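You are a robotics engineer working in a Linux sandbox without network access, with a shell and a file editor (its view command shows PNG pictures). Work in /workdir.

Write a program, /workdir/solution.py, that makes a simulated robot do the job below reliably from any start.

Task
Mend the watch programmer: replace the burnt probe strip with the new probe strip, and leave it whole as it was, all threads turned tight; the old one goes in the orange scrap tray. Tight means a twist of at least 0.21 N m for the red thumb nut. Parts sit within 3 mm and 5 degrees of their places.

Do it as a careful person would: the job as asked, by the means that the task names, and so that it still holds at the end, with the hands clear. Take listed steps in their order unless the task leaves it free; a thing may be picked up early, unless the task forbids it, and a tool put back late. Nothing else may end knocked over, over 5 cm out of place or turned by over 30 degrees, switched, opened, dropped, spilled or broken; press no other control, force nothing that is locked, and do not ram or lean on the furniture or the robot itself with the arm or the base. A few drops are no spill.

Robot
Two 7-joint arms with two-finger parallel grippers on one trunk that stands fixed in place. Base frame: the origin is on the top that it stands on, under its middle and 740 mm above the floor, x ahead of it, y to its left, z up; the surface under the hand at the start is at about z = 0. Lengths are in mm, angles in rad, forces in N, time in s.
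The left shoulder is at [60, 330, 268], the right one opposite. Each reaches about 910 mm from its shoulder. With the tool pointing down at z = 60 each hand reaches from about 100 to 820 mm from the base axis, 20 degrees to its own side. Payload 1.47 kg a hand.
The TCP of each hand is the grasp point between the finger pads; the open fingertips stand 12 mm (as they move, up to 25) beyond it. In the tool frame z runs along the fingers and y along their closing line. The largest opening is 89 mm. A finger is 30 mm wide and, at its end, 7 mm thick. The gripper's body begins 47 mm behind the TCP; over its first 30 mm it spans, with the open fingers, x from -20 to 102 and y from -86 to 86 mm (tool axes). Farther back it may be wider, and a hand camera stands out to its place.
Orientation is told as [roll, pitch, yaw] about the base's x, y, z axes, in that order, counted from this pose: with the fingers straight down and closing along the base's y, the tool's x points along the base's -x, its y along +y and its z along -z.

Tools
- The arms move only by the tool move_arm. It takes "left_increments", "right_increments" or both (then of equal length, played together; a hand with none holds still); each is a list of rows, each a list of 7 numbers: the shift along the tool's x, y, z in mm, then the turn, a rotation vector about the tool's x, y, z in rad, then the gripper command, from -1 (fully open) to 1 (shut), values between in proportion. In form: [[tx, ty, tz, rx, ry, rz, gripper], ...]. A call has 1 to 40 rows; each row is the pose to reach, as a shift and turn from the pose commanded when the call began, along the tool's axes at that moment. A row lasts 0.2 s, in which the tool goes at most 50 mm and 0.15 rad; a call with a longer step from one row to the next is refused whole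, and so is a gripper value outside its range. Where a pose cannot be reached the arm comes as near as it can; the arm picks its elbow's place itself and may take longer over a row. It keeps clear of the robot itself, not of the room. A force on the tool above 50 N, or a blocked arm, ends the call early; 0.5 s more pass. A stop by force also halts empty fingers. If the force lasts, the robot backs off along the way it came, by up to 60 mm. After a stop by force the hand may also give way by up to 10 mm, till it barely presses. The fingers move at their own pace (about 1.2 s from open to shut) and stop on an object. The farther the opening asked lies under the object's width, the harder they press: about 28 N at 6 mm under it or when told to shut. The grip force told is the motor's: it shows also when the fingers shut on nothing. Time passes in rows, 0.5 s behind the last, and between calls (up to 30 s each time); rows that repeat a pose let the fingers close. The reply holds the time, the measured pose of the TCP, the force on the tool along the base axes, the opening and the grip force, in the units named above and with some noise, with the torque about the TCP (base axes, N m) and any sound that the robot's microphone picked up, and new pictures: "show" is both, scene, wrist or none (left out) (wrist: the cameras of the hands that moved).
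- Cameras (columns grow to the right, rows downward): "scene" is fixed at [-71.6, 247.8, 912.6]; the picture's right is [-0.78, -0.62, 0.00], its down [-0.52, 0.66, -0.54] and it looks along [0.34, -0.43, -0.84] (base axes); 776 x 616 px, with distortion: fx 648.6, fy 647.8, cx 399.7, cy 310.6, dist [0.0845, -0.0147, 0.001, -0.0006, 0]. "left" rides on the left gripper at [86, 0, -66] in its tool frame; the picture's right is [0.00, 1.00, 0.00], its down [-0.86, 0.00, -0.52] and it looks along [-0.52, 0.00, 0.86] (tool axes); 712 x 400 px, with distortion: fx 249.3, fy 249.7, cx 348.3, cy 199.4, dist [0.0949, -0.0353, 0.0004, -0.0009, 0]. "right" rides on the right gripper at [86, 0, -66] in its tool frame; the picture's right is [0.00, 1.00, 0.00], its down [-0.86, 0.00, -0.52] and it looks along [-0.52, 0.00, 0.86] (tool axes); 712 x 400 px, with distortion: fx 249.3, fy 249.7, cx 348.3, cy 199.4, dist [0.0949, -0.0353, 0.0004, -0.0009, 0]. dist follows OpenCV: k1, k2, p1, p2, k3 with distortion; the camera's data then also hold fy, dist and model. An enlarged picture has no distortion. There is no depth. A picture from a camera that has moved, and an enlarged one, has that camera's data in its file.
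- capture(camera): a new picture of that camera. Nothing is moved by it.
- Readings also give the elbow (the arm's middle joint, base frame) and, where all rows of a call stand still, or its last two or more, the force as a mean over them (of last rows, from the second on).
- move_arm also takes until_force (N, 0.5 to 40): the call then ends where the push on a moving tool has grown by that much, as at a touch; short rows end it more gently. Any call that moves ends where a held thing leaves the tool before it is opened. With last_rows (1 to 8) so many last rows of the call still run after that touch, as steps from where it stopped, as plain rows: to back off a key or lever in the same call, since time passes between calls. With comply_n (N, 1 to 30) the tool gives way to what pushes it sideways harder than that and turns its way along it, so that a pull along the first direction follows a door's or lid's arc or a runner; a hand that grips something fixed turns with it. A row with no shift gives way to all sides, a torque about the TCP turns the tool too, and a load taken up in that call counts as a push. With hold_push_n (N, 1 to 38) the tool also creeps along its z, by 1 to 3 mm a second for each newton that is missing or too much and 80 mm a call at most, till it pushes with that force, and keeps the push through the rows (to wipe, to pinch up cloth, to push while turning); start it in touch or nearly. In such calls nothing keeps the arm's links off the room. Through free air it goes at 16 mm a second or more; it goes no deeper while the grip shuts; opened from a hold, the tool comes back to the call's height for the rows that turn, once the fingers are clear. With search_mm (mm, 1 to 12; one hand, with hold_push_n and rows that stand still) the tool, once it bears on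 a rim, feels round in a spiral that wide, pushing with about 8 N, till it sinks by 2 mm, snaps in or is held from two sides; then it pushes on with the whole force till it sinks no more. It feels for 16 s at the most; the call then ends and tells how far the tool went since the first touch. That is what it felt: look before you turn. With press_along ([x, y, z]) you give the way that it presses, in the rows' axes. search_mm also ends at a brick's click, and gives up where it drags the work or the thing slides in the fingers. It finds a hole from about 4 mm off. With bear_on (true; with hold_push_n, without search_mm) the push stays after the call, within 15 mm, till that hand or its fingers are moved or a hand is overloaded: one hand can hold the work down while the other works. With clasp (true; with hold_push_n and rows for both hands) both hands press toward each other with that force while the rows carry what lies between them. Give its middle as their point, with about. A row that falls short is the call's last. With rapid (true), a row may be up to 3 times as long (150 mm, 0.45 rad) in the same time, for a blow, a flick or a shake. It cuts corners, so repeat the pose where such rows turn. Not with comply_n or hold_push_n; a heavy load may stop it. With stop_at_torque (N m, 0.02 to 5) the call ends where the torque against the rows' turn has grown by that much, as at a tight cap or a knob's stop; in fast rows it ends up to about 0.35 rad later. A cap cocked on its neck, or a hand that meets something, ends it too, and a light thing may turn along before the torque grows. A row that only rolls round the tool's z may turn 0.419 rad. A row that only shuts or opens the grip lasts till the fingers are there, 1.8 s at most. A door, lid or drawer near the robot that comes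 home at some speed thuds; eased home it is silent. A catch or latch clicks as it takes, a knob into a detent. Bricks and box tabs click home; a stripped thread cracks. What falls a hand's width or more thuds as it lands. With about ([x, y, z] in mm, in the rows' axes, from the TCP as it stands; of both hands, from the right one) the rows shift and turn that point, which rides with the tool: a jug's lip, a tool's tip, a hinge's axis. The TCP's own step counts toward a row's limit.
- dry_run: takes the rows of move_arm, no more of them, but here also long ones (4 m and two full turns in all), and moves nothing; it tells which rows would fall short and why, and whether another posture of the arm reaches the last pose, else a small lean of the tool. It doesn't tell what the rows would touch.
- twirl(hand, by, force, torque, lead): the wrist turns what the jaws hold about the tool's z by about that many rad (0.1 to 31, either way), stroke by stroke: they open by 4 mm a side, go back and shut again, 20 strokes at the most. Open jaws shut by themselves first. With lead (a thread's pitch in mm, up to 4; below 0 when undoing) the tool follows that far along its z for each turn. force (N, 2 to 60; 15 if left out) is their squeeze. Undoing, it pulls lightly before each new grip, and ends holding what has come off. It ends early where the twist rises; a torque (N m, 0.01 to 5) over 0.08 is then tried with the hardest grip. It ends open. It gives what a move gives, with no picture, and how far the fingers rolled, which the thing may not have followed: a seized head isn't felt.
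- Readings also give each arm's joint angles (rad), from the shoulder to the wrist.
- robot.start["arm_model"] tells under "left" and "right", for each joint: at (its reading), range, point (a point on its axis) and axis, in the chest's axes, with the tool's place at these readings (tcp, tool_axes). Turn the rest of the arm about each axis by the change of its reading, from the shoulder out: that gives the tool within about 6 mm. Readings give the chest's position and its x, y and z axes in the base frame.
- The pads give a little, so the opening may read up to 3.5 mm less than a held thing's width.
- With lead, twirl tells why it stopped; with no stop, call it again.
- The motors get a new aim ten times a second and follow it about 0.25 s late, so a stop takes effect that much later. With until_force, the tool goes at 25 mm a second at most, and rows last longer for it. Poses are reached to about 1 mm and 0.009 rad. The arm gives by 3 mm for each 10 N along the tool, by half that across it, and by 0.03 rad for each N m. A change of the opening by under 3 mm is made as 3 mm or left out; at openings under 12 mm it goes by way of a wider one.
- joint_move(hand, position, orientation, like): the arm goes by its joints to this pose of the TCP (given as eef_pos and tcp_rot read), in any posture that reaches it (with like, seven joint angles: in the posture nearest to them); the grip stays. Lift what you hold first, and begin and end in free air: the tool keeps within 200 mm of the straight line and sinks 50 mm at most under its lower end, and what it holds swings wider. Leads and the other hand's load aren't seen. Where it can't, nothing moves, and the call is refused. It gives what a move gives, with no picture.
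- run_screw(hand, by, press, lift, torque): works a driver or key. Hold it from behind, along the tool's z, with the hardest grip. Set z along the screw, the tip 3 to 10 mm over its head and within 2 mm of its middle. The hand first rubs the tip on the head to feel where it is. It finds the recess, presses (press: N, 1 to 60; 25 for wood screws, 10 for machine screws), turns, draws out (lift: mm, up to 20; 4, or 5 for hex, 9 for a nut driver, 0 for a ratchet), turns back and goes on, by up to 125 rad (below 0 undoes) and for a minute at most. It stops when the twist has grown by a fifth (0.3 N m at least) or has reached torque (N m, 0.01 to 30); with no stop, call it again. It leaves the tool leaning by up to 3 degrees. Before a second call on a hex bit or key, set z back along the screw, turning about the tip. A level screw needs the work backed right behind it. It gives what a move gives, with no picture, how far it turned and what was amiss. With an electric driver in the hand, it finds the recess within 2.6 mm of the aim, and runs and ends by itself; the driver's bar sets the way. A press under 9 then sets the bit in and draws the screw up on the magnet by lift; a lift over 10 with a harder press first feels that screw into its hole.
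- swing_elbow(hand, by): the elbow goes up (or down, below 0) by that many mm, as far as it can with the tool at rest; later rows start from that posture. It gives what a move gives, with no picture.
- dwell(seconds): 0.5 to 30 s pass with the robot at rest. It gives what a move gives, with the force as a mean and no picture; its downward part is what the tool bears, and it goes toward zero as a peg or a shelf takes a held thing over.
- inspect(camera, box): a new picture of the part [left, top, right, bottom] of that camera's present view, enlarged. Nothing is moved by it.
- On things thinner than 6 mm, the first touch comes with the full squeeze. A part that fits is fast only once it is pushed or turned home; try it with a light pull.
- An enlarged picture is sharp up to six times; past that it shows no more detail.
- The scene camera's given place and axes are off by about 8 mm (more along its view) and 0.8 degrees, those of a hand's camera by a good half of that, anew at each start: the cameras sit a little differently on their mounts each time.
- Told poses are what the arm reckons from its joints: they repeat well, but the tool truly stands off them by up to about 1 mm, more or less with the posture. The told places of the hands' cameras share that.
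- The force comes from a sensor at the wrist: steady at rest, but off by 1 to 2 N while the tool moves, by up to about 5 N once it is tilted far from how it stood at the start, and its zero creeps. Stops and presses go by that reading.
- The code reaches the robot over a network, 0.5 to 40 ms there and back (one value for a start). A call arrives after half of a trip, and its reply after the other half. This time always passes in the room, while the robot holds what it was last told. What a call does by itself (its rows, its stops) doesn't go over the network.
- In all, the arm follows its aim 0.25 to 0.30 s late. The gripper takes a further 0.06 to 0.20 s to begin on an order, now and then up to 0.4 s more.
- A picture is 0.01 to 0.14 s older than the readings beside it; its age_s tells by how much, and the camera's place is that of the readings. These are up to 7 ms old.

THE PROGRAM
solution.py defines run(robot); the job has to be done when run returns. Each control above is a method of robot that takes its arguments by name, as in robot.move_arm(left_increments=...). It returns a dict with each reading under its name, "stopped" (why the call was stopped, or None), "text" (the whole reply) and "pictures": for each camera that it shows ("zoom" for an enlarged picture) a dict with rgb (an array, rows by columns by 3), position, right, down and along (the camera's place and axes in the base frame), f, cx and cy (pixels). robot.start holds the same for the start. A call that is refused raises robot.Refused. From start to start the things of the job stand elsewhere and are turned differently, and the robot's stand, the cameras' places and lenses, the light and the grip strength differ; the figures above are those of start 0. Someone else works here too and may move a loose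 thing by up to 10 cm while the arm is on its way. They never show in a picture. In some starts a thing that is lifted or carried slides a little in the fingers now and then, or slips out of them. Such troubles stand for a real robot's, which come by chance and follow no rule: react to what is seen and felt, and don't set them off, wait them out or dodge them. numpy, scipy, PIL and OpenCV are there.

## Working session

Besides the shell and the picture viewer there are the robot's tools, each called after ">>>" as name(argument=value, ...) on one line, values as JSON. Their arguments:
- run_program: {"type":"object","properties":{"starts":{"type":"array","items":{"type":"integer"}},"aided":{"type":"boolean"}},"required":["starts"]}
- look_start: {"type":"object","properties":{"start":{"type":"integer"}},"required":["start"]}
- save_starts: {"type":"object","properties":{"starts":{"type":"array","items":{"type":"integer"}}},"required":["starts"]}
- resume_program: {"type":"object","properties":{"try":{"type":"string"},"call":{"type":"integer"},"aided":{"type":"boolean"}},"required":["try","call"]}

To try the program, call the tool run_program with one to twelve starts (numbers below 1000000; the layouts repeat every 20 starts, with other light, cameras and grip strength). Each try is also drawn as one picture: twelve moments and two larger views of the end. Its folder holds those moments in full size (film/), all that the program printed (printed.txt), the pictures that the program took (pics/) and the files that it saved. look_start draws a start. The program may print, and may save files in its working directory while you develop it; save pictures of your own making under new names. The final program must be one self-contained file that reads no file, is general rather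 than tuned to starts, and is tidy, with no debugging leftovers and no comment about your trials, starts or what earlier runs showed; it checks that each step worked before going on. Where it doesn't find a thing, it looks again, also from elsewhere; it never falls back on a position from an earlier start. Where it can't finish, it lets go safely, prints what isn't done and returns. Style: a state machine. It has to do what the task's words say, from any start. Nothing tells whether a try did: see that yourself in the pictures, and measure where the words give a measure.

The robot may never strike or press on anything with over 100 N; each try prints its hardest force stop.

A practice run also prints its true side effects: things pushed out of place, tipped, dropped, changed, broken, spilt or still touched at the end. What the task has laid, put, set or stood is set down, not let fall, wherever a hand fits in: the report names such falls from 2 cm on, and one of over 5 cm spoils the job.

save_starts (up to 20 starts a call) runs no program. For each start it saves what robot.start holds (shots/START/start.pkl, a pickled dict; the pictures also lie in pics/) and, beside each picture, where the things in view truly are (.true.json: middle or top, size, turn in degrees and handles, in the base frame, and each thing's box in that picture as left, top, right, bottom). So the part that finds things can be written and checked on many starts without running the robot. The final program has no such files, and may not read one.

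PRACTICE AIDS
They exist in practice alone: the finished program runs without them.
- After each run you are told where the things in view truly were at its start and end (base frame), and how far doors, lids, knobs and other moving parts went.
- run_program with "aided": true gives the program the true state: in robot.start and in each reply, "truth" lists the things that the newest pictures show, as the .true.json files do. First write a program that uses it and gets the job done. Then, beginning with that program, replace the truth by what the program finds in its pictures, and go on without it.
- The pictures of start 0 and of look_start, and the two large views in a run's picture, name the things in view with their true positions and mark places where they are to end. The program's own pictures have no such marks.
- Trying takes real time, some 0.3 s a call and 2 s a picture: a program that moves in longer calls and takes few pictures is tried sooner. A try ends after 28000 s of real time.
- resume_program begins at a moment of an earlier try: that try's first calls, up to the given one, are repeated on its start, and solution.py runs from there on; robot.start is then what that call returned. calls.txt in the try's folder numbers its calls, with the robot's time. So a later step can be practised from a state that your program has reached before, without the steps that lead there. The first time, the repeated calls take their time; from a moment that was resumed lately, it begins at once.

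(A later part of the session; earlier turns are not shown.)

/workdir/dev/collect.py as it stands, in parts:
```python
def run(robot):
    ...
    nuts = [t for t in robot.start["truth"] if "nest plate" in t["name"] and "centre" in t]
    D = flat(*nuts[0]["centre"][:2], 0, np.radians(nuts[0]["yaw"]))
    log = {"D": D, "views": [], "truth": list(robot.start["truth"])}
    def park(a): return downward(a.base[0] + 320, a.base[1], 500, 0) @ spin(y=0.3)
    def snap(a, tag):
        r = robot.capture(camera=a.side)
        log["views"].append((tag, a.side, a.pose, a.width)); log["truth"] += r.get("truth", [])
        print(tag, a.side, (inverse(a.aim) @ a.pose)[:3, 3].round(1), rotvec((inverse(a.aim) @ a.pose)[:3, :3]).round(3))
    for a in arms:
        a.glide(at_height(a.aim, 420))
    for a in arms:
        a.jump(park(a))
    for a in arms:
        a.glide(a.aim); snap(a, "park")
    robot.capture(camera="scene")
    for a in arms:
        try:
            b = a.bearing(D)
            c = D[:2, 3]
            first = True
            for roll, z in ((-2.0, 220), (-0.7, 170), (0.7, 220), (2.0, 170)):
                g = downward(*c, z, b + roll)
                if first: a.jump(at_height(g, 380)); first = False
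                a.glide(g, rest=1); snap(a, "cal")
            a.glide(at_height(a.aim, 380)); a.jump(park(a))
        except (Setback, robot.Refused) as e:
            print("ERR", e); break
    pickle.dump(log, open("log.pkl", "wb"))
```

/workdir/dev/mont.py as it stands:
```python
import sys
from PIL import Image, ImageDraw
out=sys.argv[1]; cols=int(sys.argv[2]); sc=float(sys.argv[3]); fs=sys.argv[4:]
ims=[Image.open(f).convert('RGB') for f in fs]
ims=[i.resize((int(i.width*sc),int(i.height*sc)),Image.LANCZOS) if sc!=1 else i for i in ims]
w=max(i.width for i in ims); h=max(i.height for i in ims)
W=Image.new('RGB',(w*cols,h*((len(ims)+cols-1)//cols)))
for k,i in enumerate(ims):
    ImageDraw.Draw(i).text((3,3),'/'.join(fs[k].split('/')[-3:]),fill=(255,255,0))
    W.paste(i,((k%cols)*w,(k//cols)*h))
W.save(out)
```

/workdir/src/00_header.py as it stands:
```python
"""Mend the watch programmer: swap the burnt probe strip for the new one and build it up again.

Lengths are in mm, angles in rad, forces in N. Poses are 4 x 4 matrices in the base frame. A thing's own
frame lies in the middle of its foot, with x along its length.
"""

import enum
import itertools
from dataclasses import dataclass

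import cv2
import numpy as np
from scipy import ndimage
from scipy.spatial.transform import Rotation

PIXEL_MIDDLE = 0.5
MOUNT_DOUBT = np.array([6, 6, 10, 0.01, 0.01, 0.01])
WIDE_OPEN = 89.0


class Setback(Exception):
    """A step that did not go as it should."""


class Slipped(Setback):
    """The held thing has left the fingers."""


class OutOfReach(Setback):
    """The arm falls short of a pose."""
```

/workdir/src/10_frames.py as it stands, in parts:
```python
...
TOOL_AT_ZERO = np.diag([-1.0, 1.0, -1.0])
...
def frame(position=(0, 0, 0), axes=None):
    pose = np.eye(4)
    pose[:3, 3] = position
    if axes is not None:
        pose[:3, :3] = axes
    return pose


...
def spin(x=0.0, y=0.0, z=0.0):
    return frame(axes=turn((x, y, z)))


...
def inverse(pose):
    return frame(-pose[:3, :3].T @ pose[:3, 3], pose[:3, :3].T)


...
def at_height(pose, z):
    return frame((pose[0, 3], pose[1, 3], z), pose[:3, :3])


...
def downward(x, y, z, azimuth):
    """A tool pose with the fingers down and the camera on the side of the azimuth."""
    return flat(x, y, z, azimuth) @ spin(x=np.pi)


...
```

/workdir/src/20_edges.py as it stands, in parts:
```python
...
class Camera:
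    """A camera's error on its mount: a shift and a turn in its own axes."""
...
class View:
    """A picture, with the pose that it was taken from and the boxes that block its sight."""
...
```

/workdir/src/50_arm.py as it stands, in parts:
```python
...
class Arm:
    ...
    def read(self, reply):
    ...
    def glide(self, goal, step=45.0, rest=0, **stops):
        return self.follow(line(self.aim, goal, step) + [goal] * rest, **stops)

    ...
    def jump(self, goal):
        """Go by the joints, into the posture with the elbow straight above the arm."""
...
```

View /workdir/m0.png

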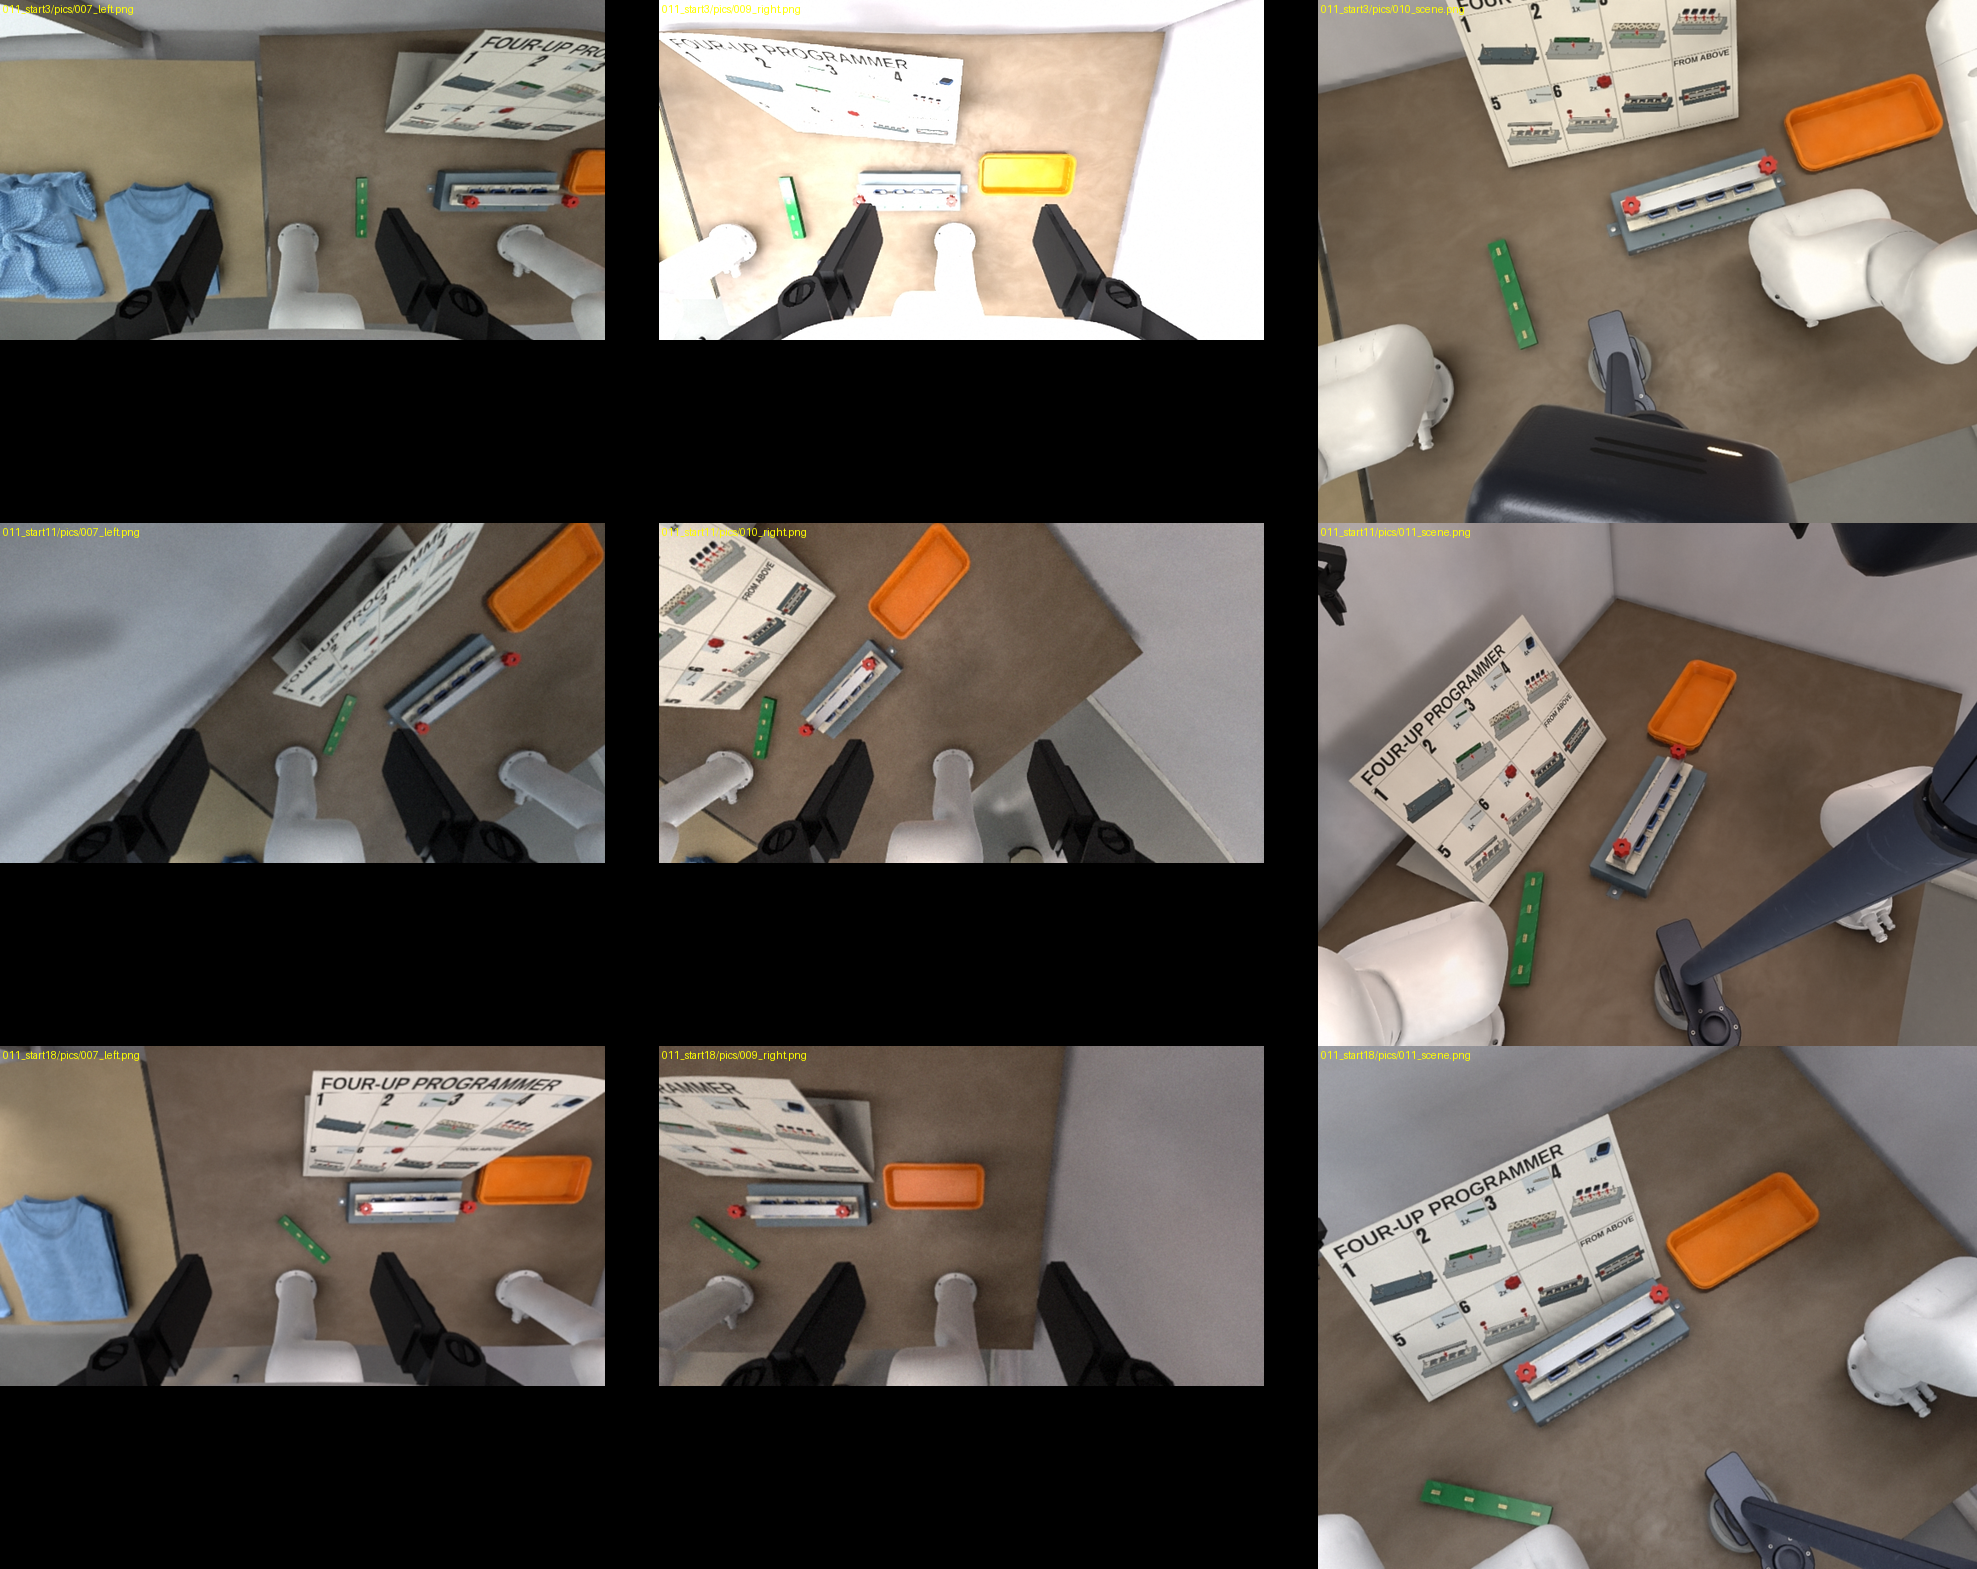

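View /workdir/m1.png

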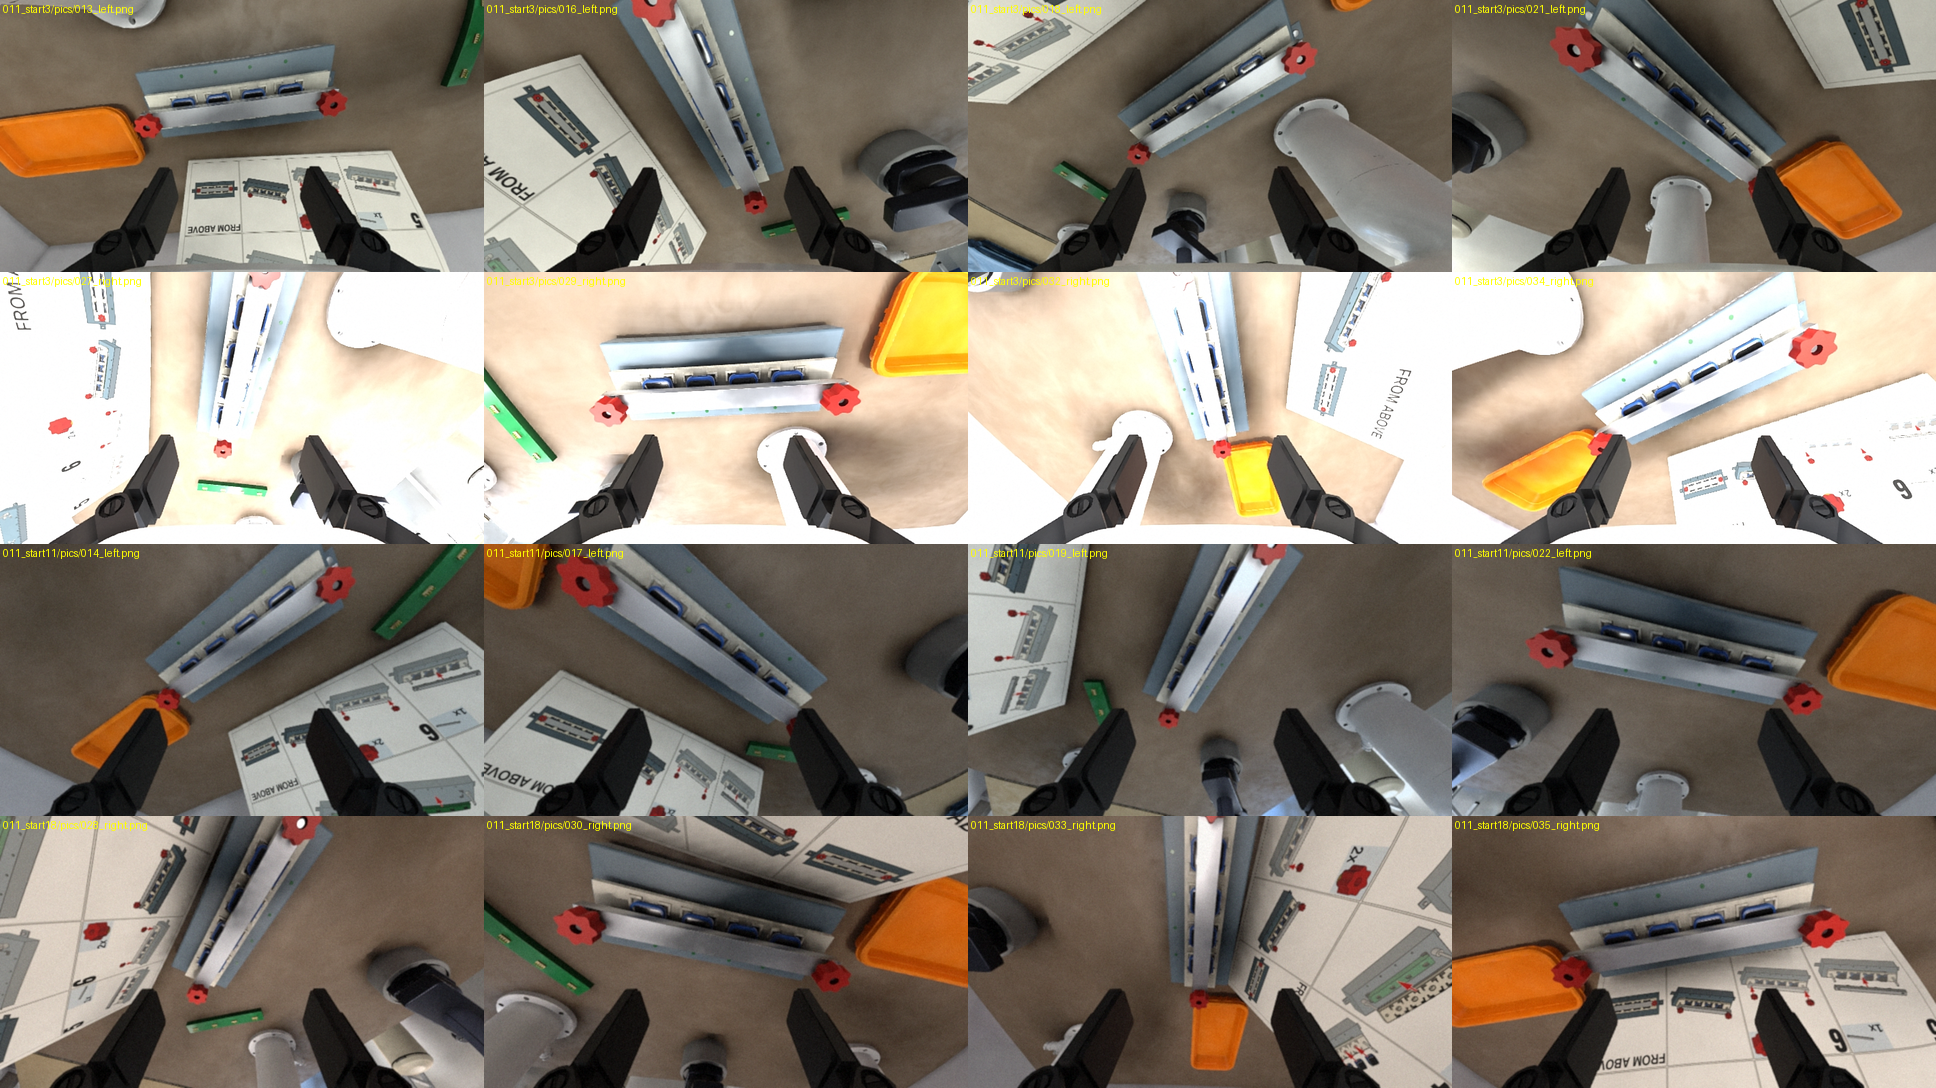

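```bash
cd /workdir; cat > dev/t4.py <<'EOF'
exec(open('/workdir/dev/lib.py').read())
for s in range(20):
    d=pickle.load(open(f'shots/{s}/start.pkl','rb'))
    out=f'{s:2d} '
    for c in ('left','right'):
        p=d['pictures'][c]; T=frame(d[c+'_eef_pos'],Rotation.from_euler('xyz',d[c+'_tcp_rot']).as_matrix()@TOOL_AT_ZERO)
        v=View(p,Camera()); L=inverse(T)@v.told
        tilt=np.degrees(np.arctan2(-L[0,2],L[2,2])); top=np.degrees(np.arctan(p['cy']/p['f']))-tilt
        out+=f"| {L[:3,3].round()} tilt {tilt:.0f} ahead {top:.0f} f {p['f']:.0f} {p['rgb'].shape[:2]} k1 {p.get('dist',[0])[0]:.2f} mean {p['rgb'].mean():.0f} sat {(p['rgb'].min(2)>250).mean():.2f} "
    p=d['pictures']['scene']; print(out,'| scene',p['rgb'].shape[:2],round(p['f']),round(p['rgb'].mean()))
EOF
python3 dev/t4.py; python3 dev/mont.py m0.png 5 0.5 shots/{0..19}/pics/000_right.png shots/{0..9}/pics/000_left.png; cat runs/011_start3/pics/009_right.json | head -50 | tr -d '\n '
```

```text
 0 | [ 86.  -1. -67.] tilt 31 ahead 8 f 249 (400, 712) k1 0.09 mean 118 sat 0.00 | [ 86.   1. -67.] tilt 31 ahead 8 f 249 (400, 712) k1 0.09 mean 102 sat 0.00  | scene (616, 776) 649 130
 1 | [ 86.   1. -67.] tilt 31 ahead 8 f 249 (400, 712) k1 0.09 mean 122 sat 0.00 | [ 87.   1. -67.] tilt 31 ahead 8 f 249 (400, 712) k1 0.09 mean 99 sat 0.00  | scene (616, 776) 654 102
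 2 | [ 86.  -0. -67.] tilt 31 ahead 8 f 249 (400, 712) k1 0.09 mean 119 sat 0.00 | [ 87.   1. -67.] tilt 31 ahead 8 f 249 (400, 712) k1 0.09 mean 129 sat 0.00  | scene (616, 776) 759 113
 3 | [ 86.  -0. -67.] tilt 31 ahead 8 f 249 (400, 712) k1 0.09 mean 132 sat 0.00 | [ 85.   1. -65.] tilt 31 ahead 8 f 249 (400, 712) k1 0.09 mean 223 sat 0.59  | scene (616, 776) 736 105
 4 | [ 86.  -1. -67.] tilt 31 ahead 8 f 249 (400, 712) k1 0.09 mean 104 sat 0.00 | [ 85.   0. -67.] tilt 31 ahead 8 f 249 (400, 712) k1 0.09 mean 91 sat 0.00  | scene (616, 776) 357 134
 5 | [ 87.  -0. -67.] tilt 31 ahead 8 f 249 (400, 712) k1 0.09 mean 148 sat 0.03 | [ 86.  -0. -66.] tilt 31 ahead 8 f 249 (400, 712) k1 0.09 mean 112 sat 0.00  | scene (616, 776) 823 124
 6 | [ 87.  -0. -67.] tilt 31 ahead 8 f 249 (400, 712) k1 0.09 mean 105 sat 0.00 | [ 86.  -0. -67.] tilt 31 ahead 8 f 249 (400, 712) k1 0.09 mean 108 sat 0.00  | scene (616, 776) 811 98
 7 | [ 86.  -0. -67.] tilt 31 ahead 7 f 249 (400, 712) k1 0.09 mean 98 sat 0.00 | [ 87.   1. -67.] tilt 31 ahead 7 f 249 (400, 712) k1 0.09 mean 107 sat 0.00  | scene (616, 776) 823 141
 8 | [ 86.  -1. -67.] tilt 31 ahead 8 f 249 (400, 712) k1 0.09 mean 100 sat 0.00 | [ 86.   1. -67.] tilt 31 ahead 8 f 249 (400, 712) k1 0.09 mean 100 sat 0.00  | scene (616, 776) 804 122
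 9 | [ 86.   1. -67.] tilt 31 ahead 8 f 249 (400, 712) k1 0.09 mean 107 sat 0.00 | [ 88.   0. -67.] tilt 31 ahead 8 f 249 (400, 712) k1 0.09 mean 129 sat 0.00  | scene (616, 776) 776 112
10 | [ 87.   1. -67.] tilt 31 ahead 8 f 249 (400, 712) k1 0.09 mean 119 sat 0.00 | [ 87.  -1. -67.] tilt 31 ahead 8 f 249 (400, 712) k1 0.09 mean 114 sat 0.00  | scene (616, 776) 777 114
11 | [ 87.   1. -67.] tilt 31 ahead 7 f 249 (400, 712) k1 0.09 mean 115 sat 0.00 | [ 86.  -1. -67.] tilt 31 ahead 8 f 249 (400, 712) k1 0.09 mean 108 sat 0.00  | scene (616, 776) 640 115
12 | [ 86.  -1. -67.] tilt 31 ahead 8 f 249 (400, 712) k1 0.09 mean 107 sat 0.00 | [ 86.   1. -67.] tilt 31 ahead 8 f 249 (400, 712) k1 0.09 mean 116 sat 0.00  | scene (616, 776) 722 116
13 | [ 87.  -0. -66.] tilt 31 ahead 8 f 249 (400, 712) k1 0.09 mean 108 sat 0.00 | [ 86.  -1. -67.] tilt 31 ahead 8 f 249 (400, 712) k1 0.09 mean 121 sat 0.00  | scene (616, 776) 654 107
14 | [ 86.   1. -67.] tilt 31 ahead 8 f 249 (400, 712) k1 0.09 mean 108 sat 0.00 | [ 87.   0. -67.] tilt 31 ahead 8 f 249 (400, 712) k1 0.09 mean 109 sat 0.00  | scene (616, 776) 823 104
15 | [ 86.  -1. -67.] tilt 31 ahead 8 f 249 (400, 712) k1 0.09 mean 108 sat 0.00 | [ 86.   1. -67.] tilt 31 ahead 7 f 249 (400, 712) k1 0.09 mean 104 sat 0.00  | scene (616, 776) 625 97
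16 | [ 85.  -0. -67.] tilt 31 ahead 8 f 249 (400, 712) k1 0.09 mean 104 sat 0.00 | [ 87.   1. -67.] tilt 31 ahead 8 f 249 (400, 712) k1 0.09 mean 110 sat 0.00  | scene (616, 776) 823 116
17 | [ 86.  -0. -67.] tilt 31 ahead 8 f 249 (400, 712) k1 0.09 mean 135 sat 0.01 | [ 86.   2. -67.] tilt 31 ahead 8 f 249 (400, 712) k1 0.09 mean 123 sat 0.00  | scene (616, 776) 823 132
18 | [ 86.  -1. -67.] tilt 31 ahead 7 f 249 (400, 712) k1 0.09 mean 112 sat 0.00 | [ 85.   0. -67.] tilt 31 ahead 7 f 249 (400, 712) k1 0.09 mean 116 sat 0.00  | scene (616, 776) 823 122
19 | [ 87.   1. -66.] tilt 31 ahead 7 f 249 (400, 712) k1 0.09 mean 106 sat 0.00 | [ 87.  -1. -67.] tilt 31 ahead 7 f 249 (400, 712) k1 0.09 mean 121 sat 0.00  | scene (616, 776) 730 104
{"position":[442.5,-329.1,587.2],"right":[-0.0034,-1.0,-0.0011],"down":[-0.97,0.003,0.2432],"along":[-0.2431,0.002,-0.97],"f":249.3,"cx":348.3,"cy":199.4,"fy":249.7,"dist":[0.0949,-0.0353,0.0004,-0.0009,0],"model":"radial","age_s":0.022}
```

View /workdir/m0.png

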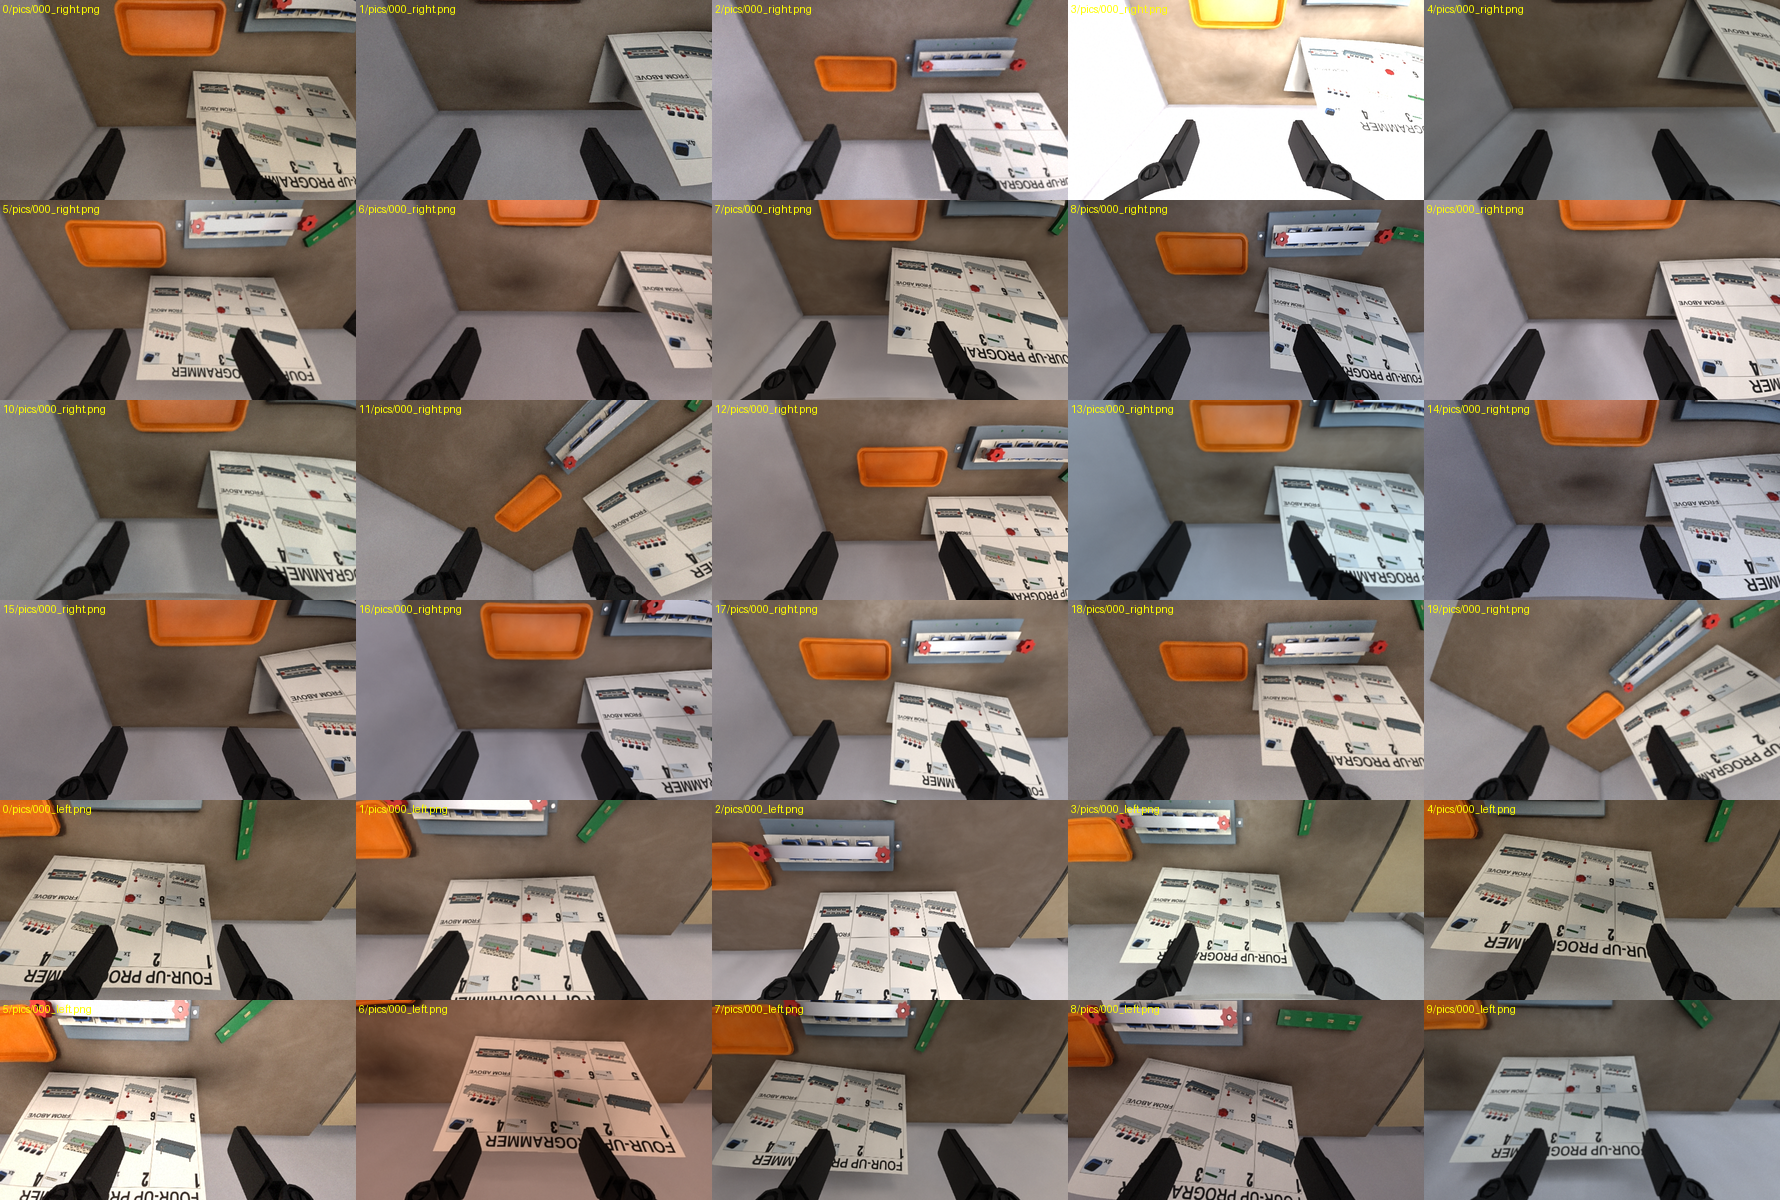

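```bash
cd /workdir && python3 - <<'EOF'
s=open('dev/collect.py').read()
s=s.replace('def park(a): return downward(a.base[0] + 320, a.base[1], 500, 0) @ spin(y=0.3)','def park(a, z=620): return downward(a.base[0] + 210, a.base[1], z, 0) @ spin(y=0.4)')
s=s.replace('''    for a in arms:
        a.jump(park(a))
    for a in arms:
        a.glide(a.aim); snap(a, "park")
    robot.capture(camera="scene")
''','''    for a in arms:
        a.jump(park(a, 480))
    for a in arms:
        a.glide(a.aim); snap(a, "park")
    for a in arms:
        a.glide(park(a))
    robot.capture(camera="scene")
''')
s=s.replace('((-2.0, 220), (-0.7, 170), (0.7, 220), (2.0, 170))','((-2.1, 230), (-0.7, 190), (0.7, 230), (2.1, 190))').replace('at_height(g, 380)','at_height(g, 350)').replace('at_height(a.aim, 380)','at_height(a.aim, 350)')
s=s.replace('''        print(tag, a.side,''','''        if 0: print(tag, a.side,''')
open('dev/collect.py','w').write(s)
EOF
cat src/00_header.py src/10_frames.py src/20_edges.py src/50_arm.py dev/collect.py > solution.py
```

```text
(no output)
```

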